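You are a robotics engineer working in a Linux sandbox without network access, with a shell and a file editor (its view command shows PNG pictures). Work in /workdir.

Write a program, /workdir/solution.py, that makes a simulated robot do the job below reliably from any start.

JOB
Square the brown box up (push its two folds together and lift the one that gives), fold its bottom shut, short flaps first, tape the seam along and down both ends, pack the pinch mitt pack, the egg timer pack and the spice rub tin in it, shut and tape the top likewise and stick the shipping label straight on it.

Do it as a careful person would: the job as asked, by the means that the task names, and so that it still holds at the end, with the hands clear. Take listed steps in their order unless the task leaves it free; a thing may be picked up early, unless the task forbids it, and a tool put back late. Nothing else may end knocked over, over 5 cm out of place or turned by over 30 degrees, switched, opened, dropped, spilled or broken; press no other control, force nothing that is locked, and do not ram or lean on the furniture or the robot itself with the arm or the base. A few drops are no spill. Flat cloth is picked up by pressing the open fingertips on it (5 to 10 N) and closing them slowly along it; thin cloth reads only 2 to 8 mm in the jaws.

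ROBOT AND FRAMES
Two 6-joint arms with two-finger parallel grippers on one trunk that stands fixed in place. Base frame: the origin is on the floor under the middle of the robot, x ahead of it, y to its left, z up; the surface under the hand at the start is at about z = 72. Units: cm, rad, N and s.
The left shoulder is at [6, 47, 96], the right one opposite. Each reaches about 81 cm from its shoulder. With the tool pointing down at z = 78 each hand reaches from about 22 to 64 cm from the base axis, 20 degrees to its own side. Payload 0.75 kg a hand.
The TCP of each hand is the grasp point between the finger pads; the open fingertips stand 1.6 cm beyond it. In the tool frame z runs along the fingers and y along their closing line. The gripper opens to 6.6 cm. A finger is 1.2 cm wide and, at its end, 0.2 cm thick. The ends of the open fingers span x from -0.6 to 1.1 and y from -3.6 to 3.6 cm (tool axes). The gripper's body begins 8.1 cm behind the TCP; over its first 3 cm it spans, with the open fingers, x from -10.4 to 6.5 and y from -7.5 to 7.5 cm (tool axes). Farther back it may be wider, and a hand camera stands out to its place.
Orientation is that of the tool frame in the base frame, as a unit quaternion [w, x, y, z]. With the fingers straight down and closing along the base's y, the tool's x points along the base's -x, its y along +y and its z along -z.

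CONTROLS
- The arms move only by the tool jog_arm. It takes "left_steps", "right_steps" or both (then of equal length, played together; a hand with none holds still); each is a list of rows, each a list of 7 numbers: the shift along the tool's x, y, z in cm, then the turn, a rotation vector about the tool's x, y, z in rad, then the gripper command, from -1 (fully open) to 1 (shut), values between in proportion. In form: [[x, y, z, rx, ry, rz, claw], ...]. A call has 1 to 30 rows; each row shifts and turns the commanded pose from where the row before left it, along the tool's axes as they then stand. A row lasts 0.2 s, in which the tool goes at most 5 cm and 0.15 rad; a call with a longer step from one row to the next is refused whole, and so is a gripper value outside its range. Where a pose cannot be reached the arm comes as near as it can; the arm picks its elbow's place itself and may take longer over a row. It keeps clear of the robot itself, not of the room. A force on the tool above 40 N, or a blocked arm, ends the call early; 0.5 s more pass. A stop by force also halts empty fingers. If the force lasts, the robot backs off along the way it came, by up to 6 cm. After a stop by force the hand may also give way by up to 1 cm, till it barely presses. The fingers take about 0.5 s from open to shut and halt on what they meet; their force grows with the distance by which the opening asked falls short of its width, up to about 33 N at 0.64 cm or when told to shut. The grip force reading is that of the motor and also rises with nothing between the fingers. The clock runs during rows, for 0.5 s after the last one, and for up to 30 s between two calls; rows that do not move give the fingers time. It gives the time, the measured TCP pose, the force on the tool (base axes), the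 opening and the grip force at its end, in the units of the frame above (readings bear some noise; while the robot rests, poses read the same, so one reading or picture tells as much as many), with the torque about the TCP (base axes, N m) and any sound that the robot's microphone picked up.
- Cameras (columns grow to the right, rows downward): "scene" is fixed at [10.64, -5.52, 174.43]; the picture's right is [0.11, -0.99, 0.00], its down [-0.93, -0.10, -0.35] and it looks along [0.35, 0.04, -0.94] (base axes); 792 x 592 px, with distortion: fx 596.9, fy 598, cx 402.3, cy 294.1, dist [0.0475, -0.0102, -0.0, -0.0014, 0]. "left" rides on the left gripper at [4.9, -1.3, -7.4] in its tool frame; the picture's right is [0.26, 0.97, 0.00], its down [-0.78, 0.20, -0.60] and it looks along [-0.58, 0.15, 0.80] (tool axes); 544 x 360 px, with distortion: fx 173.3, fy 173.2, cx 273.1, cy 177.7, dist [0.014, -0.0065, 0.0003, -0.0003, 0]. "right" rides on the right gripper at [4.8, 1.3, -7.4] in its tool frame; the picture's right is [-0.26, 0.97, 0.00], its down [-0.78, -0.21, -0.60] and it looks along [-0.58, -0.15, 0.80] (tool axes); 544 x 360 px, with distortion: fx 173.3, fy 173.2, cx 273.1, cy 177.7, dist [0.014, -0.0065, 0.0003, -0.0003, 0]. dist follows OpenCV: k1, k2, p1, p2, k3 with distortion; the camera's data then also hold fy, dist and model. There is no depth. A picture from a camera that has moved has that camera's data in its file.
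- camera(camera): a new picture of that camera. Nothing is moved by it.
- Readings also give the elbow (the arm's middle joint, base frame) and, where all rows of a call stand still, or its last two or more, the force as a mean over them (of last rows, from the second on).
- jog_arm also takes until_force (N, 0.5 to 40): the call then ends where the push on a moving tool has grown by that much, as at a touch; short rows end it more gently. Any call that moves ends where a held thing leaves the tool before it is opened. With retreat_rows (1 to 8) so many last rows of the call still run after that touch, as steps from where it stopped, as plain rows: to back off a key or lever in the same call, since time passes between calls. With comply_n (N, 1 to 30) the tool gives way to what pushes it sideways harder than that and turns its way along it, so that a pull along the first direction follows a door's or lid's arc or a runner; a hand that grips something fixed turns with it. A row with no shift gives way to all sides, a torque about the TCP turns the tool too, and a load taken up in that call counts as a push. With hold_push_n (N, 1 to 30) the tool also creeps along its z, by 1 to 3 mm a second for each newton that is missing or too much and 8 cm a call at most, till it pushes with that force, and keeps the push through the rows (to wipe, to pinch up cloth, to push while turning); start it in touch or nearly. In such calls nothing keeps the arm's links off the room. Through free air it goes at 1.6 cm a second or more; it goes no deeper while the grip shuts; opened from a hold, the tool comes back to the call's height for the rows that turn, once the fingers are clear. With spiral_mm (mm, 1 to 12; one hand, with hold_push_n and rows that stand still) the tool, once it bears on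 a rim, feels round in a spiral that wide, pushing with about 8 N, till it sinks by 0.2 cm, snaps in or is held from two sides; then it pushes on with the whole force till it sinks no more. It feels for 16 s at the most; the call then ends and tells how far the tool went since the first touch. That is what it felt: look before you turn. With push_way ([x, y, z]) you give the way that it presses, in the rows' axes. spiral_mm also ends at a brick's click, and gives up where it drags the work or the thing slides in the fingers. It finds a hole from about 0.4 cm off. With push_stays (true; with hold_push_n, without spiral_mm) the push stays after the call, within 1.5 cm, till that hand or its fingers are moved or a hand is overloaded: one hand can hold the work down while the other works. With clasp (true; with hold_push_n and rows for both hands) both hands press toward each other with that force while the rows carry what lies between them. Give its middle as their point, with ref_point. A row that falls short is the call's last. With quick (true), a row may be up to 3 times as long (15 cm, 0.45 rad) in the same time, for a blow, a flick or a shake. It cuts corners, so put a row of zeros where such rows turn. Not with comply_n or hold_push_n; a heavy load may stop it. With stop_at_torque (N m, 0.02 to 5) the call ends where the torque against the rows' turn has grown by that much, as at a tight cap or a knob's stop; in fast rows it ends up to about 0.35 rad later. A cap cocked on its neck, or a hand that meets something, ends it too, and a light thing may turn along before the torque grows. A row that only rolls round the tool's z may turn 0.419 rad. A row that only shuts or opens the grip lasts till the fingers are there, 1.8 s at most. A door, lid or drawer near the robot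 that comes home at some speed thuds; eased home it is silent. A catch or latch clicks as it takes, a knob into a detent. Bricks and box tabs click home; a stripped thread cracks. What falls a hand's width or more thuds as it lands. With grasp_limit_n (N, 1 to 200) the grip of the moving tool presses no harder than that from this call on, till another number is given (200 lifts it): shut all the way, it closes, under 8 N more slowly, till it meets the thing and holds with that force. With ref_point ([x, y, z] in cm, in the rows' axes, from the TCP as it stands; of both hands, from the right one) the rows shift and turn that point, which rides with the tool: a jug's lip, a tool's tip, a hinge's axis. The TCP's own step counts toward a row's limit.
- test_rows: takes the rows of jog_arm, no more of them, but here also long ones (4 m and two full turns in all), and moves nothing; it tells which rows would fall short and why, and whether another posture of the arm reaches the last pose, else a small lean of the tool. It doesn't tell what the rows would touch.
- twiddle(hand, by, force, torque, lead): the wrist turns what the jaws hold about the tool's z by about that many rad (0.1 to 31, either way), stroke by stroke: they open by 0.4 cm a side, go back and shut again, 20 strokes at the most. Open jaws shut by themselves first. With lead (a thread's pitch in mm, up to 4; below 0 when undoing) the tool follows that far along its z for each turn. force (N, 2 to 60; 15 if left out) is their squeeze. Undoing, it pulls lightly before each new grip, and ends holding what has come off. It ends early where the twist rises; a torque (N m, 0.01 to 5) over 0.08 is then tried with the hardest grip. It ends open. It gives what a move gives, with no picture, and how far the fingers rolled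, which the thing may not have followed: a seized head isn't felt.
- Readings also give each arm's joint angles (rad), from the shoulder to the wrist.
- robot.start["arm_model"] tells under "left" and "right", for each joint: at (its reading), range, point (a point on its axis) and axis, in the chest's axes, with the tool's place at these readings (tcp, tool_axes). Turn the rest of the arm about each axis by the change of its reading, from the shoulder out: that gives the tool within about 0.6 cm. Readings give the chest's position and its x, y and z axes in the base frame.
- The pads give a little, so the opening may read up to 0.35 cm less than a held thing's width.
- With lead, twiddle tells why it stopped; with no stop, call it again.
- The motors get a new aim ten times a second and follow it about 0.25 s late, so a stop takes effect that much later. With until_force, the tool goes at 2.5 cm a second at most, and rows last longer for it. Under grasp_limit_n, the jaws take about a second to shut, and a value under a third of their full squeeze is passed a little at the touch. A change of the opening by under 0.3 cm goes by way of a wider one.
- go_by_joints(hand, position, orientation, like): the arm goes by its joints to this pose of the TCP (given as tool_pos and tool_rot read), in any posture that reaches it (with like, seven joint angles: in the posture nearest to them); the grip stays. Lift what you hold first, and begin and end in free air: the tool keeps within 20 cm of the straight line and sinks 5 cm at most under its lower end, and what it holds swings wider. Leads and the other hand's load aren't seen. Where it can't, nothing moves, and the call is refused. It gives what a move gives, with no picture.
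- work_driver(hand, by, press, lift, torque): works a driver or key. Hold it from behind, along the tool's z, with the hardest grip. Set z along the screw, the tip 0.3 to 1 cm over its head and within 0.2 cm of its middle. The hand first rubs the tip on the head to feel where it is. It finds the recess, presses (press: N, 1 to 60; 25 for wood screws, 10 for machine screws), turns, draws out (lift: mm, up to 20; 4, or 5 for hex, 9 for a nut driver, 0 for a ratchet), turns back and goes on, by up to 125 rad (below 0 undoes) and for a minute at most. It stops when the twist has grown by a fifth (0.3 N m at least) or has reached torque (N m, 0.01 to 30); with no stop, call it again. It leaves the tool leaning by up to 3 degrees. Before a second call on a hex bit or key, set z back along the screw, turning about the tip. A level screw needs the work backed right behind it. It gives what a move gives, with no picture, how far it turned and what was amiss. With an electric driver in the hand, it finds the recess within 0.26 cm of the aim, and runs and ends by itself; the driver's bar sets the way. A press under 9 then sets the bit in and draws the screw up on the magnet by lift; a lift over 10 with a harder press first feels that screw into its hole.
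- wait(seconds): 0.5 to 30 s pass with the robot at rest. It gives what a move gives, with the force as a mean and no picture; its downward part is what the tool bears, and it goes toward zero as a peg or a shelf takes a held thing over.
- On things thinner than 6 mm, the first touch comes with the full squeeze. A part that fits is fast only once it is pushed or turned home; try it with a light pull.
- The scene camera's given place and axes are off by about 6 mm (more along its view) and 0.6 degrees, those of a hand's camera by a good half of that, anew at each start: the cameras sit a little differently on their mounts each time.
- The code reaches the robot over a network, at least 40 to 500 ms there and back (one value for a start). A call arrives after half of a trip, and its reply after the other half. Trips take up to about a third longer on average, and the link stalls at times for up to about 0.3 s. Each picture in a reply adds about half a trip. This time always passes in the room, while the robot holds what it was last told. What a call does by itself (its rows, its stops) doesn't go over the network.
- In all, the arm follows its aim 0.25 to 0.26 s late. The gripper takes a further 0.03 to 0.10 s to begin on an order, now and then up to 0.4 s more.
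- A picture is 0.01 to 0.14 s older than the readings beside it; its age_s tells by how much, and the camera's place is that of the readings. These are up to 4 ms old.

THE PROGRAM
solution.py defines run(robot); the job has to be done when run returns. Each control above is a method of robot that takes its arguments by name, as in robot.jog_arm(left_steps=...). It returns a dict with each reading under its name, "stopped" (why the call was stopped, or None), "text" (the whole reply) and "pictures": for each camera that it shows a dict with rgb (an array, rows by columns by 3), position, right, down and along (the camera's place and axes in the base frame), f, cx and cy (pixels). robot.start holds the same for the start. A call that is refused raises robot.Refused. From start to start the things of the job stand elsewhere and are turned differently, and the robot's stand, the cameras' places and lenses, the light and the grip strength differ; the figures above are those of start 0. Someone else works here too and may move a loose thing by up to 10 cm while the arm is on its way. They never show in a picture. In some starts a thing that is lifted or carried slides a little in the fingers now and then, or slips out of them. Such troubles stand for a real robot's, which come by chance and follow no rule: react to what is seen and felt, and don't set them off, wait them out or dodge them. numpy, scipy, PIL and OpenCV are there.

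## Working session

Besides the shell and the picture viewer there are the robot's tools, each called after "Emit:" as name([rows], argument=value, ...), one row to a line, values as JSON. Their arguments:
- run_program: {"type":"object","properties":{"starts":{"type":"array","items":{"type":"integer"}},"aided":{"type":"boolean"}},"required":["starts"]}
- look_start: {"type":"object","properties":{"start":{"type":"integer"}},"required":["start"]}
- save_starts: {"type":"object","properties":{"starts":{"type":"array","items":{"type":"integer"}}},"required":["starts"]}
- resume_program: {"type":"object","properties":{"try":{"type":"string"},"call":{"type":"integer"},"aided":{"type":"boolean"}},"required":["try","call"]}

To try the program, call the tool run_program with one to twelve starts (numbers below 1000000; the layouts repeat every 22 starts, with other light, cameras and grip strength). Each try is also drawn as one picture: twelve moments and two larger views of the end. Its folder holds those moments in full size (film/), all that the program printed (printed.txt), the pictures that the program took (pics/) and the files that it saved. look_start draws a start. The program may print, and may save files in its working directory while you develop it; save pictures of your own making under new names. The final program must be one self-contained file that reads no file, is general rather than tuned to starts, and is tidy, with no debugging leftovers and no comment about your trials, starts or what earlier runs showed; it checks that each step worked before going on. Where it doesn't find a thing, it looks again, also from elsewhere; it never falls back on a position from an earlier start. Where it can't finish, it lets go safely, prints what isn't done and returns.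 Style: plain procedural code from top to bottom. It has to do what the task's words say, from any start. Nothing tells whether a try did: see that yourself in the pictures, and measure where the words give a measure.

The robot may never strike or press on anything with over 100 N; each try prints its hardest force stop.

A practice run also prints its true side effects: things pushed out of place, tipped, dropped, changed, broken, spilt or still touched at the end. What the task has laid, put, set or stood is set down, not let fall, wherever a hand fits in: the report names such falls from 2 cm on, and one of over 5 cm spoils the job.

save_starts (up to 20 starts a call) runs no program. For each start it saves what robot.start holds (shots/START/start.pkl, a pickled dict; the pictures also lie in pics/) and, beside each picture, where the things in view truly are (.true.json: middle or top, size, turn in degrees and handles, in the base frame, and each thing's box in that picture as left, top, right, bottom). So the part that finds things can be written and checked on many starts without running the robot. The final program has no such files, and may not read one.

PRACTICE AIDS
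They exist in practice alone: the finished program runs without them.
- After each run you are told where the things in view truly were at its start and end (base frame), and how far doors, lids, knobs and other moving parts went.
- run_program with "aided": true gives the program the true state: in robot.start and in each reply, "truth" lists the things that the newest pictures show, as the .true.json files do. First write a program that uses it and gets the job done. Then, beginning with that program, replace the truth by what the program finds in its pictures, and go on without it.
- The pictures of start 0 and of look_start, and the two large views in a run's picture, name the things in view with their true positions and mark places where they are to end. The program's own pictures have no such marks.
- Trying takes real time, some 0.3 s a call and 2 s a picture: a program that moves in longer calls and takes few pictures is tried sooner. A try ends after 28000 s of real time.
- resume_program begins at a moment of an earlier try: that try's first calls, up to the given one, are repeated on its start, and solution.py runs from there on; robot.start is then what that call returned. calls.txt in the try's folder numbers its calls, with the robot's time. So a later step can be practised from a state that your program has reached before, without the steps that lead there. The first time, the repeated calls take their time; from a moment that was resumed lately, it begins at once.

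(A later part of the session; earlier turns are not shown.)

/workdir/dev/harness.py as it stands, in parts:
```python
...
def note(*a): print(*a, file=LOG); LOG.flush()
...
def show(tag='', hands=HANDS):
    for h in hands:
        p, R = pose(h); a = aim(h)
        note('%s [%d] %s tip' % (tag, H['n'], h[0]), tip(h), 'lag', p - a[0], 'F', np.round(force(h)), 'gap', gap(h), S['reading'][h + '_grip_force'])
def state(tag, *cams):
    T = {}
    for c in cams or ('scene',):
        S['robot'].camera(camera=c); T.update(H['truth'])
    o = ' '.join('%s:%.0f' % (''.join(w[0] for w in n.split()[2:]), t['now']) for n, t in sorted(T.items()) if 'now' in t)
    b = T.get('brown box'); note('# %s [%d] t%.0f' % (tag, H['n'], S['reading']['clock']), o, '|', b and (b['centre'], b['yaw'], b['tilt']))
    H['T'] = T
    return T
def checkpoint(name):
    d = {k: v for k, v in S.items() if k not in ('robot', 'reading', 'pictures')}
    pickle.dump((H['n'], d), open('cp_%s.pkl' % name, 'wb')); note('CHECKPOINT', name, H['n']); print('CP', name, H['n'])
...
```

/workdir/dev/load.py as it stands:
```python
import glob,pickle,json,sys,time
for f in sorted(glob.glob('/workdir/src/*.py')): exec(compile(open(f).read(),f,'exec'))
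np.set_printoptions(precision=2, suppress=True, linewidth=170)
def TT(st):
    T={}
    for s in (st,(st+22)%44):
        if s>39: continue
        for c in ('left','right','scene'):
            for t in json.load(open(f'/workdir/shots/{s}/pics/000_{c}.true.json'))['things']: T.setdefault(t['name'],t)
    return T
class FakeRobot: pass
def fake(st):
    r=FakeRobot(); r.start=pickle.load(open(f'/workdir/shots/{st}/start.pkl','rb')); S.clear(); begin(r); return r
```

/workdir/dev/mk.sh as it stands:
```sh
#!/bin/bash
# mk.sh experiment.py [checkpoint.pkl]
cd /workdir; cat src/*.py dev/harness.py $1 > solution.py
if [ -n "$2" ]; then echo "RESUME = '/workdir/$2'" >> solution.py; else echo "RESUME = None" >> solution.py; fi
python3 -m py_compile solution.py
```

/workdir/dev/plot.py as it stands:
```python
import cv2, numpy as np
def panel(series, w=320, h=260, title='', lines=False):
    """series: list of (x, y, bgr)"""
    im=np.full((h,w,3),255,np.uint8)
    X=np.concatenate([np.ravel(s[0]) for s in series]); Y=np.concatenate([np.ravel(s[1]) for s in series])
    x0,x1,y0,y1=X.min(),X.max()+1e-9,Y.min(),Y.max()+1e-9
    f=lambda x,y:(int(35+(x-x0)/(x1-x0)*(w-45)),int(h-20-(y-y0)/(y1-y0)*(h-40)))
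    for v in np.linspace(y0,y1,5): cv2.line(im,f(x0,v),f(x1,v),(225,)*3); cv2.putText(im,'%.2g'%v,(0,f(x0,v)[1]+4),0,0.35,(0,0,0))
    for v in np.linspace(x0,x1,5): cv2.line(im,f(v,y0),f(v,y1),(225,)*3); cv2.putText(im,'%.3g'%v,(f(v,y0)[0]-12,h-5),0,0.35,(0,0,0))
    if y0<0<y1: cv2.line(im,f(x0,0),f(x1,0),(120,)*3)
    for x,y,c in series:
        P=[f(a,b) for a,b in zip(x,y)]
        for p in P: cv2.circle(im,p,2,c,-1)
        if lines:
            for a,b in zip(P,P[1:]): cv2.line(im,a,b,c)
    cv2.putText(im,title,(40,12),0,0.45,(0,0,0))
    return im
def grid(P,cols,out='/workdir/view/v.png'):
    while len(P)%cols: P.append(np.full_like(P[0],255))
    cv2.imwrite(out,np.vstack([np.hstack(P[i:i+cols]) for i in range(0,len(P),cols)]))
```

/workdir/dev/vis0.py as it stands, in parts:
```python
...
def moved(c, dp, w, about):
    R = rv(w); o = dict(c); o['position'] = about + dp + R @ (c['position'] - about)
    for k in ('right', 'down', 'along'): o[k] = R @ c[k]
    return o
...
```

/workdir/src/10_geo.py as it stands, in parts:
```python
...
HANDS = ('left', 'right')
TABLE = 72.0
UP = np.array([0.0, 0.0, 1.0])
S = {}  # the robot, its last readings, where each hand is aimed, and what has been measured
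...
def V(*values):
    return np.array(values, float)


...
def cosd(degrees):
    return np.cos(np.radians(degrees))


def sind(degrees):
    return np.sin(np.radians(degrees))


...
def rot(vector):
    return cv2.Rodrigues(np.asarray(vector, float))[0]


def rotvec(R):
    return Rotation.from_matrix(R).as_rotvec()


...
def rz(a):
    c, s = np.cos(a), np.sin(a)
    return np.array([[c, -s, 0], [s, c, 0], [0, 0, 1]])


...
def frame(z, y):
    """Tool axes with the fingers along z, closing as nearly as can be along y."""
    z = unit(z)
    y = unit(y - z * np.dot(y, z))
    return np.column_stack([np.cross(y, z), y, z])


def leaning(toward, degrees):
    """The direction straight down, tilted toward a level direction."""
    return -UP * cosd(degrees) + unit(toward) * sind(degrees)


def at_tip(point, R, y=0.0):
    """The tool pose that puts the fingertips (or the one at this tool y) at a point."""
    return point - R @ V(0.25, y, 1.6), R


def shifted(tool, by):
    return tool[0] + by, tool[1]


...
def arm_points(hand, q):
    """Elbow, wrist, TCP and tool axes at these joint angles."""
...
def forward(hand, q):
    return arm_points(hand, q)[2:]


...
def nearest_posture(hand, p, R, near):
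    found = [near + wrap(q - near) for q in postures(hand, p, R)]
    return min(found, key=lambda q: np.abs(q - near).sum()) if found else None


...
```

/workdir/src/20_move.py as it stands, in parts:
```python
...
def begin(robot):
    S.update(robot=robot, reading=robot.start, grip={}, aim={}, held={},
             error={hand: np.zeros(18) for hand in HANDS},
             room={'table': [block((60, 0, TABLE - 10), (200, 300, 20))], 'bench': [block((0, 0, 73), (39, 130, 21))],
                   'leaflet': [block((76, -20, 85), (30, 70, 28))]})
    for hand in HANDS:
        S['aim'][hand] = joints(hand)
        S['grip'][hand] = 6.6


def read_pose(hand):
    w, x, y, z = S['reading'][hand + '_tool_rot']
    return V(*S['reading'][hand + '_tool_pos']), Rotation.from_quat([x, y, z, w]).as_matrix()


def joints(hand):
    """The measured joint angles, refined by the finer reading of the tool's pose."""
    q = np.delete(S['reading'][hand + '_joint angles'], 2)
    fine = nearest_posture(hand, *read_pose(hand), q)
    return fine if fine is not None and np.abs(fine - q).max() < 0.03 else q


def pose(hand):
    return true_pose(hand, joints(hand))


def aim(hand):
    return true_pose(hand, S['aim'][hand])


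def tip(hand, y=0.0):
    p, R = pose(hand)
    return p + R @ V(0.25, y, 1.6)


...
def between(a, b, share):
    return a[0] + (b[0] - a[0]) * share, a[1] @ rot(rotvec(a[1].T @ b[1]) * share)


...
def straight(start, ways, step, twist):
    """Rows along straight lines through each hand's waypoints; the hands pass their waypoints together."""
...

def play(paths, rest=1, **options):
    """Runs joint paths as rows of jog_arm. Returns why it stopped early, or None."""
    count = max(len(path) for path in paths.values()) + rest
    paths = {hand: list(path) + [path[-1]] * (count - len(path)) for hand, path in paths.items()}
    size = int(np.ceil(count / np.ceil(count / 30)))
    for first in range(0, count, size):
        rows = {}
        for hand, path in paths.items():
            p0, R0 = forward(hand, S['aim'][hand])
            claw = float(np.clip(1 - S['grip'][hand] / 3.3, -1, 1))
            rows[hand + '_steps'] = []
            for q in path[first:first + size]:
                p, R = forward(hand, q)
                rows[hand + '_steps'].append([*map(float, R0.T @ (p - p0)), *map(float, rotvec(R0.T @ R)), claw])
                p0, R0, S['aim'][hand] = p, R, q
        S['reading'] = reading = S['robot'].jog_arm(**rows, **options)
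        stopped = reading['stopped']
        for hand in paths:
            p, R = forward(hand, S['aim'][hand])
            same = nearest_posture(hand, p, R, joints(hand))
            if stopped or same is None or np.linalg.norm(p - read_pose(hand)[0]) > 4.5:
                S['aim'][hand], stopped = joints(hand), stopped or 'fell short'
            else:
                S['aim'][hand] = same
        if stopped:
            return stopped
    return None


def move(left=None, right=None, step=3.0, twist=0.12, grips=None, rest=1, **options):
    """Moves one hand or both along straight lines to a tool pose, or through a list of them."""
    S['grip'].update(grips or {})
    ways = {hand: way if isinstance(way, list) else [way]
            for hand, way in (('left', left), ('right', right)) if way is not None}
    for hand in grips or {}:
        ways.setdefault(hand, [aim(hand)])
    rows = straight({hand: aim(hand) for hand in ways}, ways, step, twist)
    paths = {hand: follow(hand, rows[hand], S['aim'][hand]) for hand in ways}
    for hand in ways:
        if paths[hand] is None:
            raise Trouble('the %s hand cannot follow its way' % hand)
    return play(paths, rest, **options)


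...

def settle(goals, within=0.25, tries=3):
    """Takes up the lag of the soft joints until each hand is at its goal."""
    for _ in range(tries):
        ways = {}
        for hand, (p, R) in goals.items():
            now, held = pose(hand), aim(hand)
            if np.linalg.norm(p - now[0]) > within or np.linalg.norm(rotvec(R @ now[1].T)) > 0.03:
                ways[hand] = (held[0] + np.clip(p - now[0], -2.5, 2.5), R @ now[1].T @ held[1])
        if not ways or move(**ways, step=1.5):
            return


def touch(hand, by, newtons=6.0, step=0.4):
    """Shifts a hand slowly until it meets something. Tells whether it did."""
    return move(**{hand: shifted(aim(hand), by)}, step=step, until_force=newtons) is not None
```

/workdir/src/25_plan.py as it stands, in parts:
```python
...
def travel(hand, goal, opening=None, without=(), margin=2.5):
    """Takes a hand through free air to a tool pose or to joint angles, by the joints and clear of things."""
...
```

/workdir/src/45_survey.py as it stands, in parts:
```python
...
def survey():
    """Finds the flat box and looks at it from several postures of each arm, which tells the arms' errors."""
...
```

View /workdir/view/v.png

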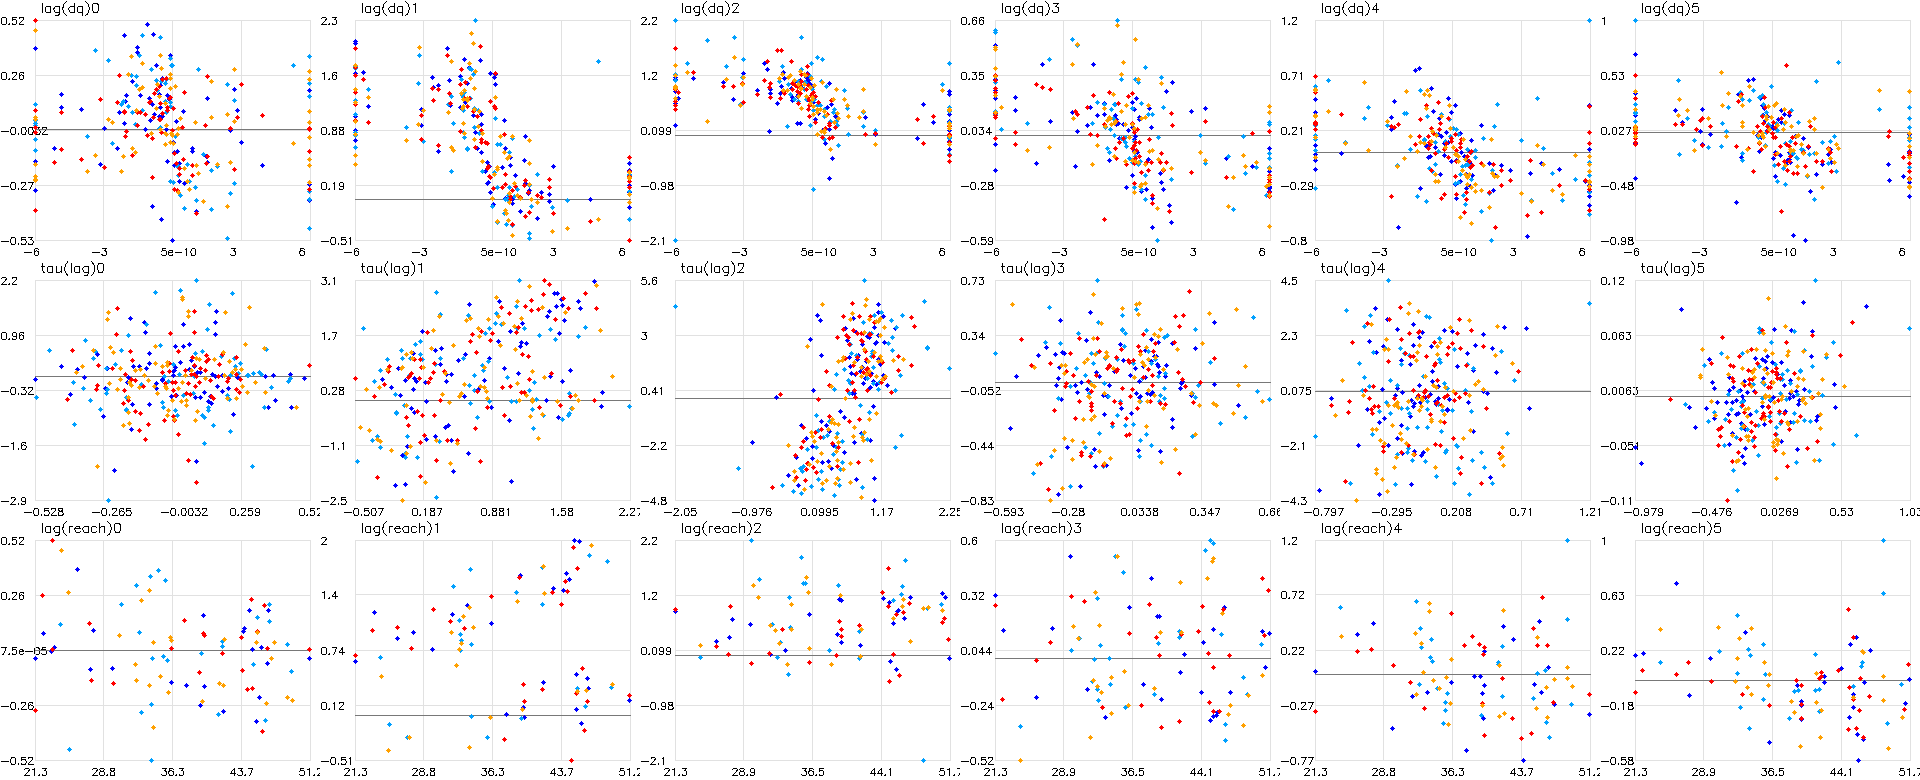

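```bash
cd /workdir && cat > dev/t13.py <<'EOF'
exec(open('dev/load.py').read()); exec(open('dev/plot.py').read())
def levers(h,q):
    def hs(q):
        e,w,p,R=arm_points(h,q); return V(e[2],w[2],p[2],(p+R@V(10,0,0))[2]-p[2])
    return np.array([-(hs(q+1e-4*e)-hs(q))/1e-4 for e in np.eye(6)])/30   # 6x4
sets=[]
for st in (3,6):
    D=pickle.load(open(f'runs/009_start{st}/fr.pkl','rb'))
    for h in HANDS:
        d=[x for x in D if x[0]==h]; p0,R0=forward(h,d[0][1])
        sets.append((h,d,p0,R0,np.array([levers(h,x[3]) for x in d])))
def res(P,full=False):
    out=[]
    m=P[:4]; k=np.r_[0,1,P[4:8]]; d0=P[8:14]; d1=P[14:16]
    for i,(h,d,p0,R0,L) in enumerate(sets):
        o=P[16+6*i:22+6*i]; Q=rot(o[3:6]); last=d[0][1]; r=[]
        for x,l in zip(d,L):
            p,R=forward(h,x[2]); c=nearest_posture(h,p0+o[:3]+Q@(p-p0),Q@R,x[2])
            sag=(l@m)*k; dl=d0+np.r_[0,d1,0,0,0]*np.abs(sag)
            pred=np.clip(last,c+np.radians(sag-dl),c+np.radians(sag+dl)); last=x[3]
            r.append(np.degrees(x[3]-pred))
        out.append(r)
    return np.array(out) if full else np.ravel(out)
P=np.r_[0.2,0.3,0.1,0, 1,1,1,1, .1,.5,.4,.15,.2,.15, 0,0, np.zeros(24)]
r=least_squares(res,P,loss='soft_l1',f_scale=0.15,max_nfev=20); P=r.x
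print('m',P[:4],'k',P[4:8],'d0',P[8:14],'d1',P[14:16]); print(P[16:].reshape(4,6)*V(1,1,1,57.3,57.3,57.3))
E=res(P,True); print(E.std(1)); print('by kind',[E[:,i::5].std((0,1)) for i in range(5)]); print('rest',[E[:,i::2].std((0,1)) for i in range(2)])
print(np.median(np.abs(E),(0,1)))
for i in range(30): print(i,E[0,i],np.degrees(sets[0][1][i][2]-sets[0][1][i][1]))
EOF
python3 dev/t13.py
```

```text
m [0.45 0.29 0.24 0.03] k [  1.08   2.9   -0.64 -14.48] d0 [0.11 0.3  0.85 0.13 0.18 0.14] d1 [ 0.42 -0.75]
[[ 0.14 -0.09  0.7  -0.79 -0.83  0.05]
 [ 0.09  0.03  0.91  1.01 -0.81 -0.16]
 [ 0.17 -0.02  0.85 -0.45 -1.18 -0.  ]
 [ 0.16  0.18  1.    1.25 -0.61  0.  ]]
[[0.19 0.17 0.33 0.16 0.26 0.25]
 [0.19 0.3  0.54 0.14 0.31 0.25]
 [0.16 0.18 0.27 0.17 0.22 0.2 ]
 [0.17 0.21 0.28 0.15 0.22 0.19]]
by kind [array([0.21, 0.31, 0.56, 0.14, 0.3 , 0.25]), array([0.19, 0.2 , 0.36, 0.16, 0.29, 0.22]), array([0.18, 0.24, 0.36, 0.17, 0.25, 0.26]), array([0.15, 0.15, 0.26, 0.16, 0.22, 0.2 ]), array([0.15, 0.13, 0.18, 0.14, 0.21, 0.2 ])]
rest [array([0.19, 0.25, 0.43, 0.17, 0.28, 0.23]), array([0.17, 0.19, 0.3 , 0.14, 0.23, 0.22])]
[0.1  0.1  0.16 0.1  0.15 0.12]
0 [ 0.29 -0.03  0.01 -0.47  0.25  0.67] [-23.26 -24.91  25.64  -7.63 -29.74 -53.36]
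1 [ 0.36  0.05 -0.19 -0.5   0.32  0.44] [-2.11 -0.47 -1.38  1.72  0.11 -0.84]
2 [-0.05  0.37 -0.1  -0.11 -0.06 -0.29] [-7.77 -5.41 -0.5  -1.21  0.61  0.62]
3 [ 0.    0.39 -0.01  0.1  -0.15 -0.19] [-0.44 -1.42  0.14  0.09 -1.05 -0.59]
4 [-0.1   0.04 -0.07 -0.24 -0.07  0.23] [ 0.51  0.77  0.28 -0.7   0.63 -0.43]
5 [ 0.06 -0.01 -0.16  0.03  0.25  0.1 ] [ 41.76  -2.34  -7.27 -10.14  29.01 -34.54]
6 [-0.04  0.3  -0.09  0.12  0.39  0.12] [-2.32  2.16  0.73  2.57 -0.99 -4.25]
7 [ 0.09 -0.05 -0.12 -0.    0.47  0.15] [ 2.53  1.95 -1.83 -0.    1.28  1.34]
8 [ 0.03  0.12  0.1   0.08  0.17 -0.04] [-0.12  0.03 -1.22  0.29 -0.56  0.74]
9 [ 0.24  0.06 -0.22 -0.01  0.36  0.35] [ 1.51 -0.1  -0.59  0.12 -0.16  0.73]
10 [-0.39  0.19 -0.81  0.01  0.63 -0.52] [-33.85  35.06 -32.7   18.96   6.1  -16.7 ]
11 [-0.1   0.35 -0.48 -0.18  0.43 -0.11] [-1.16  0.8  -0.51 -2.42 -0.92 -2.72]
12 [-0.    0.18 -0.64 -0.15  0.31 -0.06] [ 1.47 -1.21 -0.65  1.22  0.81 -3.32]
13 [ 0.05 -0.12 -0.18 -0.16 -0.11 -0.07] [-1.01  0.14 -1.84 -0.    0.77 -0.2 ]
14 [ 0.01  0.02 -0.09 -0.01  0.12 -0.06] [-0.51 -0.11 -0.06  0.09 -0.03  0.15]
15 [ 0.28  0.02 -0.27 -0.03 -0.08  0.12] [ 28.89  10.81  -5.85 -25.61 -16.15 133.18]
16 [ 0.18 -0.2   0.14 -0.16 -0.06  0.07] [ 0.48  1.57 -3.05  5.24  5.79 -3.05]
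17 [ 0.32  0.49 -0.92 -0.16  0.6   0.  ] [-0.85  1.44 -1.86 -0.69 -1.61 -0.38]
18 [ 0.01 -0.11  0.06  0.11 -0.41  0.07] [ 0.45 -0.98 -0.64  0.31  0.35 -0.34]
19 [-0.09 -0.04  0.16  0.23 -0.47 -0.01] [-0.97  0.08 -0.15  0.17 -1.38  1.56]
20 [ 0.01  0.33 -0.24 -0.12  0.09  0.1 ] [ -2.07  -7.38  14.46  28.27  13.35 -64.1 ]
21 [-0.12 -0.09  0.04  0.1   0.03 -0.14] [-2.95  0.11 -3.9   0.08 -0.16  2.57]
22 [-0.1  -0.16  0.16  0.04 -0.17 -0.06] [-2.09  2.47 -0.11 -5.1   1.8   2.45]
23 [-0.06 -0.03  0.01  0.   -0.03 -0.05] [-0.58 -1.2  -0.19 -0.75  0.86  0.12]
24 [-0.12  0.07  0.04 -0.06 -0.01 -0.26] [-0.27 -0.51 -0.14 -0.41 -0.6   0.12]
25 [ 0.06 -0.15  0.17 -0.18 -0.2   0.01] [  6.3   15.99 -22.07  -6.62  19.25  84.2 ]
26 [ 0.37 -0.12  0.25 -0.02 -0.35  0.23] [-1.1  -0.64 -2.99 -2.64 -0.54 -1.49]
27 [ 0.23  0.16 -0.11 -0.07  0.17 -0.09] [-0.09  1.39  4.58 -6.53  0.75 -3.15]
28 [ 0.18  0.09 -0.88 -0.07  0.56  0.01] [-0.68 -0.48  0.76 -0.   -1.45  0.73]
29 [ 0.12  0.14 -0.5  -0.14  0.16 -0.05] [-0.42  0.58  0.86 -0.63 -0.04  0.03]
```

```bash
cd /workdir && cat >> dev/t13.py <<'EOF'
def cart(P):
    E=res(P,True); out=[]
    for (h,d,*_),e in zip(sets,E):
        for x,ee in zip(d,e):
            p,R=forward(h,x[3]); p2,R2=forward(h,x[3]-np.radians(ee)); out.append(np.r_[p-p2,np.degrees(rotvec(R@R2.T))])
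    return np.array(out)
C=cart(P); print('cart',C.std(0)); print([np.corrcoef(C[1:,j],C[:-1,j])[0,1].round(2) for j in range(6)])
def res2(P):
    P=P.copy(); P[5:8]=(1,1,0); P[3]=0; P[15]=0
    return (cart(P)*V(1,1,1,.5,.5,.5)).ravel()
P[5:8]=(1,1,0); P[3]=0;P[15]=0; P[10]=.4
P=least_squares(res2,P,loss='soft_l1',f_scale=0.2,max_nfev=10).x;P[5:8]=(1,1,0); P[3]=0; P[15]=0
print('m',P[:4],'k',P[4:8],'d0',P[8:14],'d1',P[14:16]); print(P[16:].reshape(4,6)*V(1,1,1,57.3,57.3,57.3))
C=cart(P); print('cart',C.std(0),np.abs(C).max(0)); print([np.corrcoef(C[1:,j],C[:-1,j])[0,1].round(2) for j in range(6)])
EOF
sed -i '/^for i in range(30)/d' dev/t13.py; python3 dev/t13.py | tail -9
```

```text
cart [0.1  0.11 0.12 0.15 0.19 0.14]
[np.float64(0.33), np.float64(0.35), np.float64(0.18), np.float64(0.02), np.float64(0.04), np.float64(-0.06)]
m [0.43 0.24 0.26 0.  ] k [0.88 1.   1.   0.  ] d0 [0.1  0.14 0.38 0.15 0.16 0.12] d1 [0.62 0.  ]
[[ 0.1  -0.06  0.57 -0.67 -0.69  0.04]
 [ 0.05  0.01  0.79  0.91 -0.7  -0.19]
 [ 0.14  0.01  0.74 -0.37 -1.1   0.02]
 [ 0.12  0.14  0.86  1.16 -0.46 -0.05]]
cart [0.1  0.11 0.12 0.15 0.19 0.15] [0.53 0.34 0.5  0.54 0.63 0.43]
[np.float64(0.31), np.float64(0.35), np.float64(0.19), np.float64(0.08), np.float64(0.07), np.float64(-0.01)]
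```

```bash
cd /workdir && python3 - <<'EOF'
s=open('src/20_move.py').read()
s=s.replace("""    S.update(robot=robot, reading=robot.start, grip={}, aim={}, held={},""","""    S.update(robot=robot, reading=robot.start, grip={}, aim={}, sent={}, held={},
             drift={hand: np.zeros(6) for hand in HANDS},""")
s=s.replace("""        S['aim'][hand] = joints(hand)
        S['grip'][hand] = 6.6
""","""        take_stock(hand)
        S['grip'][hand] = 6.6
""")
old=s[s.index("def play("):s.index("def move(")]
new='''def order_for(hand, q, drift):
    """The pose to command so that the soft joints come to rest at q, against their weight and friction."""
    def energy(q):
        elbow, wrist, p = arm_points(hand, q)[:3]
        return (0.43 * elbow[2] + 0.24 * wrist[2] + 0.26 * p[2]) / 30

    sag = V(0, 1, 0.88, 1, 1, 0) * V(*[energy(q) - energy(q + 1e-3 * e) for e in np.eye(6)]) / 1e-3
    friction = V(0.1, 0.14 + 0.62 * abs(sag[1]), 0.38, 0.15, 0.16, 0.12)
    return forward(hand, q + np.radians(friction * drift - sag))


def take_stock(hand):
    """Takes the hand, which must touch nothing, to be aimed where it is."""
    S['aim'][hand] = joints(hand)
    S['sent'][hand] = order_for(hand, S['aim'][hand], S['drift'][hand])


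def orders_along(hand, path):
    """The poses to command along a joint path, and the way that each joint last moved."""
    orders, last, drift = [], S['aim'][hand], S['drift'][hand]
    for q in path:
        drift = np.clip(drift + (q - last) / 0.002, -1, 1)
        orders.append((order_for(hand, q, drift), drift))
        last = q
    return orders


def play(paths, rest=1, **options):
    """Runs joint paths as rows of jog_arm. Returns why it stopped early, or None."""
    count = max(len(path) for path in paths.values()) + rest
    paths = {hand: list(path) + [path[-1]] * (count - len(path)) for hand, path in paths.items()}
    orders = {hand: orders_along(hand, path) for hand, path in paths.items()}
    plan, last = [], S['sent']
    for i in range(count):
        goal = {hand: orders[hand][i][0] for hand in paths}
        parts = straight(last, {hand: [goal[hand]] for hand in paths}, 4.95, 0.149)
        plan += [(i, dict(zip(parts, part))) for part in zip(*parts.values())]
        last = goal
    size = int(np.ceil(len(plan) / np.ceil(len(plan) / 30)))
    for first in range(0, len(plan), size):
        part, rows = plan[first:first + size], {}
        lines = {hand: [S['sent'][hand]] + [goal[hand] for _, goal in part] for hand in paths}
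        for hand, line in lines.items():
            claw = float(np.clip(1 - S['grip'][hand] / 3.3, -1, 1))
            rows[hand + '_steps'] = [[*map(float, R0.T @ (p - p0)), *map(float, rotvec(R0.T @ R)), claw]
                                     for (p0, R0), (p, R) in zip(line, line[1:])]
        S['reading'] = S['robot'].jog_arm(**rows, **options)
        stopped = S['reading']['stopped']
        if any(np.linalg.norm(line[-1][0] - read_pose(hand)[0]) > 5.5 for hand, line in lines.items()):
            stopped = stopped or 'fell short'
        for hand, line in lines.items():
            if stopped:
                places = [between(a, b, k / 10) for a, b in zip(line, line[1:]) for k in range(11)]
                k = int(np.argmin([np.linalg.norm(p - read_pose(hand)[0]) for p, _ in places]))
                S['sent'][hand] = places[k] if 'as was asked' in stopped else read_pose(hand)
                S['aim'][hand], S['drift'][hand] = joints(hand), orders[hand][part[k // 11][0]][1]
            else:
                S['sent'][hand], S['drift'][hand] = line[-1], orders[hand][part[-1][0]][1]
                S['aim'][hand] = nearest_posture(hand, *forward(hand, paths[hand][part[-1][0]]), joints(hand))
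        if stopped:
            return stopped
    return None


'''
s=s.replace(old,new)
old=s[s.index("def settle("):s.index("def touch(")]
new='''def settle(*hands, within=0.2, tries=2):
    """Takes up what is left of the lag of hands that touch nothing."""
    goals = {hand: aim(hand) for hand in hands}
    for _ in range(tries):
        off = [hand for hand, (p, R) in goals.items()
               if np.linalg.norm(p - pose(hand)[0]) > within or np.linalg.norm(rotvec(R @ pose(hand)[1].T)) > 0.015]
        for hand in off:
            take_stock(hand)
        if not off or move(**{hand: goals[hand] for hand in off}, step=1.5):
            return


'''
s=s.replace(old,new)
open('src/20_move.py','w').write(s)
s=open('dev/harness.py').read()
open('dev/harness.py','w').write(s)
EOF
cat > dev/e6.py <<'EOF'
def square_try(o, ex):
    ey = np.cross(UP, ex)
    RL, RR = frame(leaning(ex, 25), np.cross(UP, ex)), frame(leaning(-ex, 20), np.cross(UP, -ex))
    L0 = o - ex * 14; R0 = o + ex * 29.5
    travel('right', at_tip(R0 + UP * 6, RR), 3.0); travel('left', at_tip(L0 + UP * 6, RL), 3.0); show('up')
    move(left=at_tip(L0 + UP * 1.5, RL), right=at_tip(R0 + UP * 1.5, RR), step=1.5); show('low'); settle(*HANDS); show('low')
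    for z in (1.0, 0.6, 0.3, 0.0, -0.3, -0.6, -0.9, -0.2):
        move(left=at_tip(L0 + UP * z, RL), right=at_tip(R0 + UP * z, RR), step=0.3, rest=2); show('z%.1f' % z)
    move(left=at_tip(o - ex * 12.2, RL), right=at_tip(o + ex * 28.2, RR), step=0.5); show('near'); state('near')
    move(left=at_tip(o - ex * 11.7, RL), right=at_tip(o + ex * 27.7, RR), step=0.5); show('push'); state('push', 'scene', 'left', 'right')
    hinge = o + ex * 12 + UP * 0.4
    for a0, a1 in ((0, 15), (15, 40), (40, 70), (70, 95)):
        move(right=[at_tip(hinge + 15.5 * (ex * cosd(a) + UP * sind(a)), RR) for a in np.arange(a0 + 5, a1 + 1, 5)], step=0.7); show('arc%d' % a1)
        state('arc%d' % a1)
    move(right=shifted(aim('right'), ex * 5), step=1); state('back5')
    move(right=shifted(aim('right'), ex * 8 + UP * 6), step=1); state('back')
    S['robot'].wait(seconds=10); state('wait')
def experiment():
    b = H['truth']['brown box']
    views = survey(); note(len(views), S['flat'] * V(1, 1, 57.3), b['centre'], b['yaw']); show('survey')
    checkpoint('survey')
    square_try(V(*S['flat'][:2], TABLE), rz(S['flat'][2])[:, 0])
EOF
dev/mk.sh dev/e6.py
```

```text
(no output)
```

Emit:
run_program(starts=[3], aided=true)

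```text
start 3: the program ran to its end; ended at 115 s after 58 calls; force stops 1, the hardest at 40 N; side effects: parcel left is still touched; picture: runs/010_start3/film.png
truly, at the start (base frame, cm): brown box middle [39.9, -10.8, 72.2], turned -73.0 degrees; pinch mitt pack middle [47.4, 15.0, 74.4], turned 37.0 degrees; brown box inside top [35.6, -12.2, 80.3], turned -73.0 degrees; egg timer pack middle [41.5, 21.8, 74.2], turned 41.0 degrees; spice rub tin middle [35.5, 28.8, 74.4], turned 41.0 degrees; shipping label middle [66.6, 18.4, 79.5], turned -83.0 degrees; brown box left bottom flap middle [30.3, -9.6, 72.8], turned to 0.0 degrees (shut 90.0, open 0.0); prize tray middle [41.5, 21.8, 72.4], turned 41.0 degrees; brown box left wall middle [38.7, -7.0, 72.8], turned to 2.0 degrees (shut 90.0, open 0.0); brown box front bottom flap middle [31.2, -13.6, 72.2], turned to 0.0 degrees (shut 90.0, open 0.0); brown box left top flap middle [47.0, -4.4, 72.8], turned to 0.0 degrees (shut 90.0, open 0.0); brown box front top flap middle [48.6, -8.1, 72.2], turned to 0.0 degrees (shut 90.0, open 0.0); brown box back bottom flap middle [35.9, -28.8, 73.1], turned to 0.0 degrees (shut 90.0, open 0.0); brown box back wall middle [44.7, -26.1, 73.1], turned to 178.0 degrees (shut 90.0, open 0.0); brown box back top flap middle [53.4, -23.4, 73.1], turned to 0.0 degrees (shut 90.0, open 0.0); brown box right bottom flap middle [37.5, -32.5, 72.5], turned to -0.0 degrees (shut 90.0, open 0.0)
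truly, at the end (base frame, cm): brown box middle [39.7, -10.4, 72.2], turned -72.0 degrees; pinch mitt pack middle [47.4, 15.0, 74.4], turned 37.0 degrees; brown box inside top [35.4, -11.7, 80.3], turned -72.0 degrees; egg timer pack middle [41.5, 21.8, 74.2], turned 41.0 degrees; spice rub tin middle [35.5, 28.8, 74.4], turned 41.0 degrees; shipping label middle [66.6, 18.4, 79.5], turned -83.0 degrees; brown box left wall middle [38.5, -6.6, 72.8], turned to 2.0 degrees (shut 90.0, open 0.0); brown box left top flap middle [46.8, -3.9, 72.8], turned to 0.0 degrees (shut 90.0, open 0.0); brown box left bottom flap middle [30.1, -9.2, 72.8], turned to 0.0 degrees (shut 90.0, open 0.0); brown box front top flap middle [48.4, -7.6, 72.2], turned to 0.0 degrees (shut 90.0, open 0.0); brown box front bottom flap middle [31.0, -13.1, 72.2], turned to 0.0 degrees (shut 90.0, open 0.0); prize tray middle [41.5, 21.8, 72.4], turned 41.0 degrees; brown box right wall middle [45.7, -29.5, 72.5], turned to 2.0 degrees (shut 90.0, open 0.0); brown box back wall middle [44.5, -25.6, 73.1], turned to 178.0 degrees (shut 90.0, open 0.0); brown box right bottom flap middle [37.4, -32.1, 72.5], turned to -0.0 degrees (shut 90.0, open 0.0); brown box right top flap middle [54.0, -26.8, 72.5], turned to -0.0 degrees (shut 90.0, open 0.0)
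truly, parts that move: brown box left bottom flap turns from 90 (shut) to 0 (open) degrees: 0 at the start, 0 to 0 on the way, 0 at the end; brown box left wall turns from 90 (shut) to 0 (open) degrees: 2 at the start, 2 to 2 on the way, 2 at the end; brown box front bottom flap turns from 90 (shut) to 0 (open) degrees: 0 at the start, 0 to 0 on the way, 0 at the end; brown box left top flap turns from 90 (shut) to 0 (open) degrees: 0 at the start, 0 to 0 on the way, 0 at the end; brown box front top flap turns from 90 (shut) to 0 (open) degrees: 0 at the start, 0 to 0 on the way, 0 at the end; brown box back bottom flap turns from 90 (shut) to 0 (open) degrees: 0 at the start, 0 to 0 on the way, 0 at the end; brown box back wall turns from 90 (shut) to 0 (open) degrees: 178 at the start, 178 to 178 on the way, 178 at the end; brown box back top flap turns from 90 (shut) to 0 (open) degrees: 0 at the start, 0 to 0 on the way, 0 at the end
CP survey 26
```

```bash
cd /workdir && cut -c1-220 runs/010_start3/log.txt
```

```text
13 [ 39.94 -10.53 -72.65] [39.9, -10.8, 72.2] -73.0
survey [26] l tip [ 29.71  34.79 101.82] lag [-0.01  0.18 -0.18] F [ 3. -2. -1.] gap 6.62 0.0
survey [26] r tip [ 38.56 -19.8   92.31] lag [-0.05 -0.02 -0.18] F [11.  9. -1.] gap 6.6 0.0
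CHECKPOINT survey 26
up [28] l tip [35.62  2.99 78.19] lag [-0.13  0.14  0.19] F [-6.  8.  5.] gap 2.99 0.1
up [28] r tip [ 48.51 -39.18  77.77] lag [-0.22 -0.5  -0.23] F [-11.  -0.   2.] gap 2.99 0.2
low [29] l tip [35.69  2.91 73.43] lag [-0.06  0.08 -0.07] F [-7.  8.  5.] gap 2.99 0.1
low [29] r tip [ 48.51 -38.89  73.5 ] lag [-0.22 -0.21  0.  ] F [-11.   0.   8.] gap 2.99 0.1
low [30] l tip [35.7   2.88 73.43] lag [-0.05  0.05 -0.07] F [-6.  8.  5.] gap 2.99 0.1
low [30] r tip [ 48.85 -38.75  73.36] lag [ 0.11 -0.06 -0.14] F [-13.  -1.   4.] gap 3.0 0.1
z1.0 [31] l tip [35.66  2.89 72.84] lag [-0.09  0.05 -0.16] F [-5.  6.  6.] gap 2.99 0.1
z1.0 [31] r tip [ 48.81 -38.49  72.97] lag [ 0.07  0.19 -0.03] F [-11.  -0.   7.] gap 3.03 0.1
z0.6 [32] l tip [35.68  2.88 72.51] lag [-0.07  0.04 -0.09] F [-5.  6.  6.] gap 2.99 0.0
z0.6 [32] r tip [ 48.83 -38.09  72.64] lag [0.09 0.59 0.04] F [-10.   1.   8.] gap 2.96 0.0
z0.3 [33] l tip [35.67  2.87 72.22] lag [-0.08  0.04 -0.08] F [-5.  7.  6.] gap 2.99 0.1
z0.3 [33] r tip [ 48.84 -38.09  72.32] lag [0.1  0.6  0.02] F [-10.   1.   9.] gap 3.01 0.6
z0.0 [34] l tip [35.73  2.83 72.2 ] lag [-0.03 -0.    0.2 ] F [-6.  9. 10.] gap 2.94 0.1
z0.0 [34] r tip [ 48.91 -38.08  72.32] lag [0.17 0.61 0.32] F [-11.   0.  15.] gap 3.06 1.3
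z-0.3 [35] l tip [35.79  2.8  72.19] lag [ 0.02 -0.03  0.49] F [-12.  17.  19.] gap 2.95 0.1
z-0.3 [35] r tip [ 49.02 -38.07  72.28] lag [0.28 0.61 0.58] F [-11.   0.  18.] gap 3.05 1.7
z-0.6 [36] l tip [35.83  2.79 72.17] lag [ 0.07 -0.04  0.77] F [-16.  22.  26.] gap 2.86 0.0
z-0.6 [36] r tip [ 49.17 -38.02  72.21] lag [0.43 0.66 0.81] F [-12.   0.  23.] gap 3.1 2.3
   call 37 ['stopped in row 2 (left hand): the force on the tool passed its limit at 40 N (the readings are from after the stop); the commanded pose is now the measured one']
z-0.9 [37] l tip [35.68  2.8  72.21] lag [0. 0. 0.] F [-5.  6.  4.] gap 3.13 0.0
z-0.9 [37] r tip [ 49.23 -37.97  72.21] lag [0. 0. 0.] F [-1.  0.  2.] gap 3.02 0.2
z-0.2 [38] l tip [36.15  2.39 72.53] lag [ 0.37 -0.42  0.73] F [-4.  6.  3.] gap 3.04 0.1
z-0.2 [38] r tip [ 49.07 -37.92  72.25] lag [0.32 0.75 0.45] F [13.  4.  2.] gap 2.98 0.0
near [39] l tip [37.    0.71 73.07] lag [ 0.68 -0.38  1.06] F [-8. 10.  5.] gap 3.04 0.1
near [39] r tip [ 48.9  -37.47  72.73] lag [ 0.53 -0.03  0.73] F [14.  0. -8.] gap 3.0 0.1
# near [40] t81 bbf:0 btf:0 bw:178 fbf:0 ftf:0 lbf:0 ltf:0 lw:2 rbf:-0 rw:2 | None
push [41] l tip [37.15  0.2  73.03] lag [ 0.68 -0.42  1.02] F [-6.  9.  5.] gap 3.04 0.0
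push [41] r tip [ 48.74 -37.14  72.73] lag [ 0.52 -0.18  0.73] F [14. -0. -6.] gap 3.0 0.2
# push [44] t82 bbf:0 btf:0 bw:178 fbf:0 ftf:0 lbf:0 ltf:0 lw:2 rbf:-0 rtf:-0 rw:2 | ([39.7, -10.4, 72.2], -72.0, 0)
arc15 [45] l tip [37.16  0.15 73.02] lag [ 0.69 -0.47  1.01] F [-4.  8.  5.] gap 3.04 0.1
arc15 [45] r tip [ 48.41 -36.42  76.98] lag [ 0.4  -0.16  0.57] F [13.  2. -8.] gap 3.0 0.1
# arc15 [46] t86 bw:178 fbf:0 ftf:0 lbf:0 ltf:0 lw:2 rbf:-0 rtf:-0 rw:2 | ([39.7, -10.3, 72.2], -72.0, 0)
arc40 [47] l tip [37.13  0.12 73.03] lag [ 0.66 -0.5   1.02] F [-4.  5.  3.] gap 3.04 0.1
arc40 [47] r tip [ 47.3  -33.39  83.07] lag [ 0.21 -0.08  0.7 ] F [10.  1. -7.] gap 3.0 0.0
# arc40 [48] t90 btf:0 bw:178 fbf:0 ftf:0 lbf:0 ltf:0 lw:2 rbf:-0 rtf:-0 rw:2 | ([39.7, -10.3, 72.2], -72.0, 0)
arc70 [49] l tip [37.13  0.1  73.01] lag [ 0.66 -0.52  1.  ] F [-3.  5.  3.] gap 3.04 0.1
arc70 [49] r tip [ 45.3  -27.09  87.55] lag [ 0.18 -0.05  0.58] F [ 2.  1. -7.] gap 3.0 0.1
# arc70 [50] t94 bbf:0 btf:0 bw:178 fbf:0 ftf:0 lbf:0 ltf:0 lw:2 rtf:-0 rw:2 | ([39.7, -10.3, 72.2], -72.0, 0)
arc95 [51] l tip [37.13  0.09 72.99] lag [ 0.66 -0.53  0.98] F [-2.  3.  3.] gap 3.04 0.0
arc95 [51] r tip [ 43.23 -20.9   88.44] lag [ 0.09 -0.21  0.6 ] F [-11.  -6.   1.] gap 3.0 0.0
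# arc95 [52] t97 bbf:0 btf:0 bw:178 fbf:0 ftf:0 lbf:0 ltf:0 lw:2 rtf:-0 rw:2 | ([39.7, -10.3, 72.2], -72.0, 0)
# back5 [54] t100 bbf:0 btf:0 bw:178 fbf:0 ftf:0 lbf:0 ltf:0 lw:2 rbf:-0 rw:2 | ([39.7, -10.4, 72.2], -72.0, 0)
# back [56] t103 bw:178 fbf:0 ftf:0 lbf:0 ltf:0 lw:2 rbf:-0 rtf:-0 rw:2 | ([39.7, -10.4, 72.2], -72.0, 0)
# wait [58] t103 bw:178 fbf:0 ftf:0 lbf:0 ltf:0 lw:2 rbf:-0 rtf:-0 rw:2 | ([39.7, -10.4, 72.2], -72.0, 0)
```

```bash
cd /workdir && python3 - <<'EOF'
s=open('src/20_move.py').read()
old=s[s.index("                places = ["):s.index("            else:\n                S['sent'][hand], S['drift']")]
new="""                S['drift'][hand] = np.zeros(6)
                take_stock(hand)
"""
s=s.replace(old,new)
open('src/20_move.py','w').write(s)
s=open('dev/e6.py').read()
s=s.replace("(1.0, 0.6, 0.3, 0.0, -0.3, -0.6, -0.9, -0.2)","(0.6, 0.1)")
s=s.replace("ex * 12.2, RL","ex * 12.6 + UP * 0.1, RL").replace("ex * 28.2, RR","ex * 28.6 + UP * 0.1, RR").replace("ex * 11.7, RL","ex * 11.9 + UP * 0.1, RL").replace("ex * 27.7, RR","ex * 27.9 + UP * 0.2, RR")
s=s[:s.index("def experiment")]+"""def experiment():
    square_try(V(*S['flat'][:2], TABLE), rz(S['flat'][2])[:, 0])
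"""
open('dev/e6.py','w').write(s)
EOF
dev/mk.sh dev/e6.py runs/010_start3/cp_survey.pkl
```

```text
(no output)
```

Emit:
resume_program(try="010_start3", call=26, aided=true)

```text
start 3: the program ran to its end; ended at 105 s after 26 calls; force stops 2, the hardest at 40 N; side effects: none; picture: runs/011_start3/film.png
truly, at the start (base frame, cm): brown box middle [39.9, -10.8, 72.2], turned -73.0 degrees; pinch mitt pack middle [47.4, 15.0, 74.4], turned 37.0 degrees; brown box inside top [35.6, -12.2, 80.3], turned -73.0 degrees; egg timer pack middle [41.5, 21.8, 74.2], turned 41.0 degrees; spice rub tin middle [35.5, 28.8, 74.4], turned 41.0 degrees; shipping label middle [66.6, 18.4, 79.5], turned -83.0 degrees; brown box left bottom flap middle [30.3, -9.6, 72.8], turned to 0.0 degrees (shut 90.0, open 0.0); prize tray middle [41.5, 21.8, 72.4], turned 41.0 degrees; brown box left wall middle [38.7, -7.0, 72.8], turned to 2.0 degrees (shut 90.0, open 0.0); brown box front bottom flap middle [31.2, -13.6, 72.2], turned to 0.0 degrees (shut 90.0, open 0.0); brown box left top flap middle [47.0, -4.4, 72.8], turned to 0.0 degrees (shut 90.0, open 0.0); brown box front top flap middle [48.6, -8.1, 72.2], turned to 0.0 degrees (shut 90.0, open 0.0); brown box back bottom flap middle [35.9, -28.8, 73.1], turned to 0.0 degrees (shut 90.0, open 0.0); brown box back wall middle [44.7, -26.1, 73.1], turned to 178.0 degrees (shut 90.0, open 0.0); brown box back top flap middle [53.4, -23.4, 73.1], turned to 0.0 degrees (shut 90.0, open 0.0); brown box right bottom flap middle [37.5, -32.5, 72.5], turned to -0.0 degrees (shut 90.0, open 0.0)
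truly, at the end (base frame, cm): brown box middle [39.8, -10.5, 72.2], turned -73.0 degrees; pinch mitt pack middle [47.4, 15.0, 74.4], turned 37.0 degrees; brown box inside top [35.6, -11.8, 80.3], turned -73.0 degrees; egg timer pack middle [41.5, 21.8, 74.2], turned 41.0 degrees; spice rub tin middle [35.5, 28.8, 74.4], turned 41.0 degrees; shipping label middle [66.6, 18.4, 79.5], turned -83.0 degrees; brown box left wall middle [38.6, -6.7, 72.8], turned to 2.0 degrees (shut 90.0, open 0.0); brown box left top flap middle [47.0, -4.1, 72.8], turned to 0.0 degrees (shut 90.0, open 0.0); brown box left bottom flap middle [30.3, -9.3, 72.8], turned to 0.0 degrees (shut 90.0, open 0.0); brown box front top flap middle [48.5, -7.8, 72.2], turned to 0.0 degrees (shut 90.0, open 0.0); brown box front bottom flap middle [31.1, -13.2, 72.2], turned to 0.0 degrees (shut 90.0, open 0.0); prize tray middle [41.5, 21.8, 72.4], turned 41.0 degrees; brown box right wall middle [45.7, -29.7, 72.5], turned to 2.0 degrees (shut 90.0, open 0.0); brown box back wall middle [44.5, -25.8, 73.1], turned to 178.0 degrees (shut 90.0, open 0.0); brown box right top flap middle [54.1, -27.1, 72.5], turned to -0.0 degrees (shut 90.0, open 0.0); brown box right bottom flap middle [37.4, -32.2, 72.5], turned to -0.0 degrees (shut 90.0, open 0.0)
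truly, parts that move: brown box left bottom flap turns from 90 (shut) to 0 (open) degrees: 0 at the start, 0 to 0 on the way, 0 at the end; brown box left wall turns from 90 (shut) to 0 (open) degrees: 2 at the start, 2 to 2 on the way, 2 at the end; brown box front bottom flap turns from 90 (shut) to 0 (open) degrees: 0 at the start, 0 to 0 on the way, 0 at the end; brown box left top flap turns from 90 (shut) to 0 (open) degrees: 0 at the start, 0 to 0 on the way, 0 at the end; brown box front top flap turns from 90 (shut) to 0 (open) degrees: 0 at the start, 0 to 0 on the way, 0 at the end; brown box back bottom flap turns from 90 (shut) to 0 (open) degrees: 0 at the start, 0 to 0 on the way, 0 at the end; brown box back wall turns from 90 (shut) to 0 (open) degrees: 178 at the start, 178 to 178 on the way, 178 at the end; brown box back top flap turns from 90 (shut) to 0 (open) degrees: 0 at the start, 0 to 0 on the way, 0 at the end
```

```bash
cd /workdir && cut -c1-170 runs/011_start3/log.txt | grep -v '^#'
```

```text
up [28] l tip [35.68  3.04 78.19] lag [-0.07  0.19  0.19] F [-7.  8.  5.] gap 3.02 0.1
up [28] r tip [ 48.53 -39.1   77.83] lag [-0.2  -0.41 -0.17] F [-6.  0.  2.] gap 2.98 0.0
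low [29] l tip [35.71  2.88 73.5 ] lag [-0.05  0.04  0.  ] F [-5.  6.  5.] gap 3.02 0.0
low [29] r tip [ 48.53 -38.9   73.5 ] lag [-0.2  -0.22  0.  ] F [-10.   0.   7.] gap 2.98 0.0
low [30] l tip [35.72  2.86 73.5 ] lag [-0.04  0.02  0.  ] F [-4.  6.  6.] gap 3.02 0.1
low [30] r tip [ 48.69 -38.72  73.35] lag [-0.04 -0.04 -0.15] F [-11.  -2.   6.] gap 2.98 0.1
z0.6 [31] l tip [35.63  2.91 72.49] lag [-0.12  0.08 -0.11] F [-6.  8.  6.] gap 3.02 0.0
z0.6 [31] r tip [ 48.8  -38.06  72.61] lag [0.06 0.62 0.01] F [-10.   1.   9.] gap 2.96 0.1
z0.1 [32] l tip [35.67  2.84 72.19] lag [-0.08  0.01  0.09] F [-5.  7.  9.] gap 2.97 0.0
z0.1 [32] r tip [ 48.82 -38.06  72.36] lag [0.08 0.62 0.25] F [-10.   0.  14.] gap 3.02 0.9
   call 33 ['stopped in row 4 (left hand): the force on the tool passed its limit at 40 N (the readings are from after the stop); the commanded pose is now the measured o
near [33] l tip [36.32  2.27 72.21] lag [0. 0. 0.] F [-4.  2.  1.] gap 2.97 0.1
near [33] r tip [ 48.77 -37.74  72.24] lag [0. 0. 0.] F [-5. -0.  2.] gap 3.02 0.0
   call 35 ['stopped in row 4 (left hand): the force on the tool passed its limit at 40 N (the readings are from after the stop); the commanded pose is now the measured o
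push [35] l tip [36.53  2.1  72.21] lag [0. 0. 0.] F [-0.  2.  3.] gap 2.96 0.0
push [35] r tip [ 48.53 -37.59  72.23] lag [0. 0. 0.] F [-9. -0.  2.] gap 2.96 0.1
arc15 [39] l tip [36.51  2.09 72.23] lag [-0.02 -0.01  0.02] F [-0.  1.  0.] gap 3.01 0.1
arc15 [39] r tip [ 48.06 -36.51  76.1 ] lag [ 0.08 -0.24 -0.31] F [13.  0. -7.] gap 2.99 0.1
arc40 [41] l tip [36.52  2.08 72.24] lag [-0.01 -0.02  0.03] F [ 0. -0.  1.] gap 3.01 0.0
arc40 [41] r tip [ 46.9  -33.42  81.93] lag [-0.13 -0.11 -0.44] F [ 2. -1. -7.] gap 2.99 0.0
arc70 [43] l tip [36.52  2.06 72.24] lag [-0.01 -0.03  0.03] F [ 0. -0. -1.] gap 3.01 0.0
arc70 [43] r tip [ 45.13 -27.22  86.8 ] lag [ 0.05 -0.17 -0.16] F [ 4.  1. -6.] gap 2.99 0.0
arc95 [45] l tip [36.53  2.06 72.24] lag [-0.   -0.03  0.03] F [ 0. -0.  0.] gap 3.01 0.1
arc95 [45] r tip [ 43.25 -20.9   87.58] lag [ 0.14 -0.2  -0.26] F [-12.  -6.   1.] gap 2.99 0.0
```

```bash
cd /workdir && cat > dev/e6.py <<'EOF'
def square_try(o, ex):
    ey = np.cross(UP, ex)
    RL, RR = frame(leaning(ex, 12), np.cross(UP, ex)), frame(leaning(-ex, 15), np.cross(UP, -ex))
    L0 = o - ex * 13.5; R0 = o + ex * 29.5
    travel('right', at_tip(R0 + UP * 6, RR), 3.0); travel('left', at_tip(L0 + UP * 6, RL), 3.0); show('up')
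    move(left=at_tip(L0 + UP * 1.5, RL), right=at_tip(R0 + UP * 1.5, RR), step=1.5); settle(*HANDS); show('low')
    move(left=at_tip(L0 - UP * 0.1, RL), right=at_tip(R0 - UP * 0.1, RR), step=0.4, rest=2); show('touch')
    zl, zr = [UP * (tip(h)[2] - TABLE + 0.3) for h in HANDS]
    move(left=at_tip(L0 + zl, RL), right=at_tip(R0 + zr, RR), step=0.4, rest=2); show('hover')
    move(left=at_tip(o - ex * 12.8 + zl, RL), right=at_tip(o + ex * 28.8 + zr, RR), step=0.5); show('near'); state('near')
    move(left=at_tip(o - ex * 12.2 + zl, RL), right=at_tip(o + ex * 28.0 + zr, RR), step=0.5); show('push'); state('push', 'scene', 'left', 'right')
    hinge = o + ex * 12 + UP * 0.4
    for a0, a1 in ((0, 15), (15, 40), (40, 70), (70, 95)):
        move(right=[at_tip(hinge + 15.6 * (ex * cosd(a) + UP * sind(a)), RR) for a in np.arange(a0 + 5, a1 + 1, 5)], step=0.7); show('arc%d' % a1)
        state('arc%d' % a1)
    move(right=shifted(aim('right'), ex * 5), step=1); state('back5')
    move(right=shifted(aim('right'), ex * 8 + UP * 6), step=1); state('back')
    S['robot'].wait(seconds=10); state('wait')
def experiment():
    square_try(V(*S['flat'][:2], TABLE), rz(S['flat'][2])[:, 0])
EOF
dev/mk.sh dev/e6.py runs/010_start3/cp_survey.pkl
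```

```text
(no output)
```

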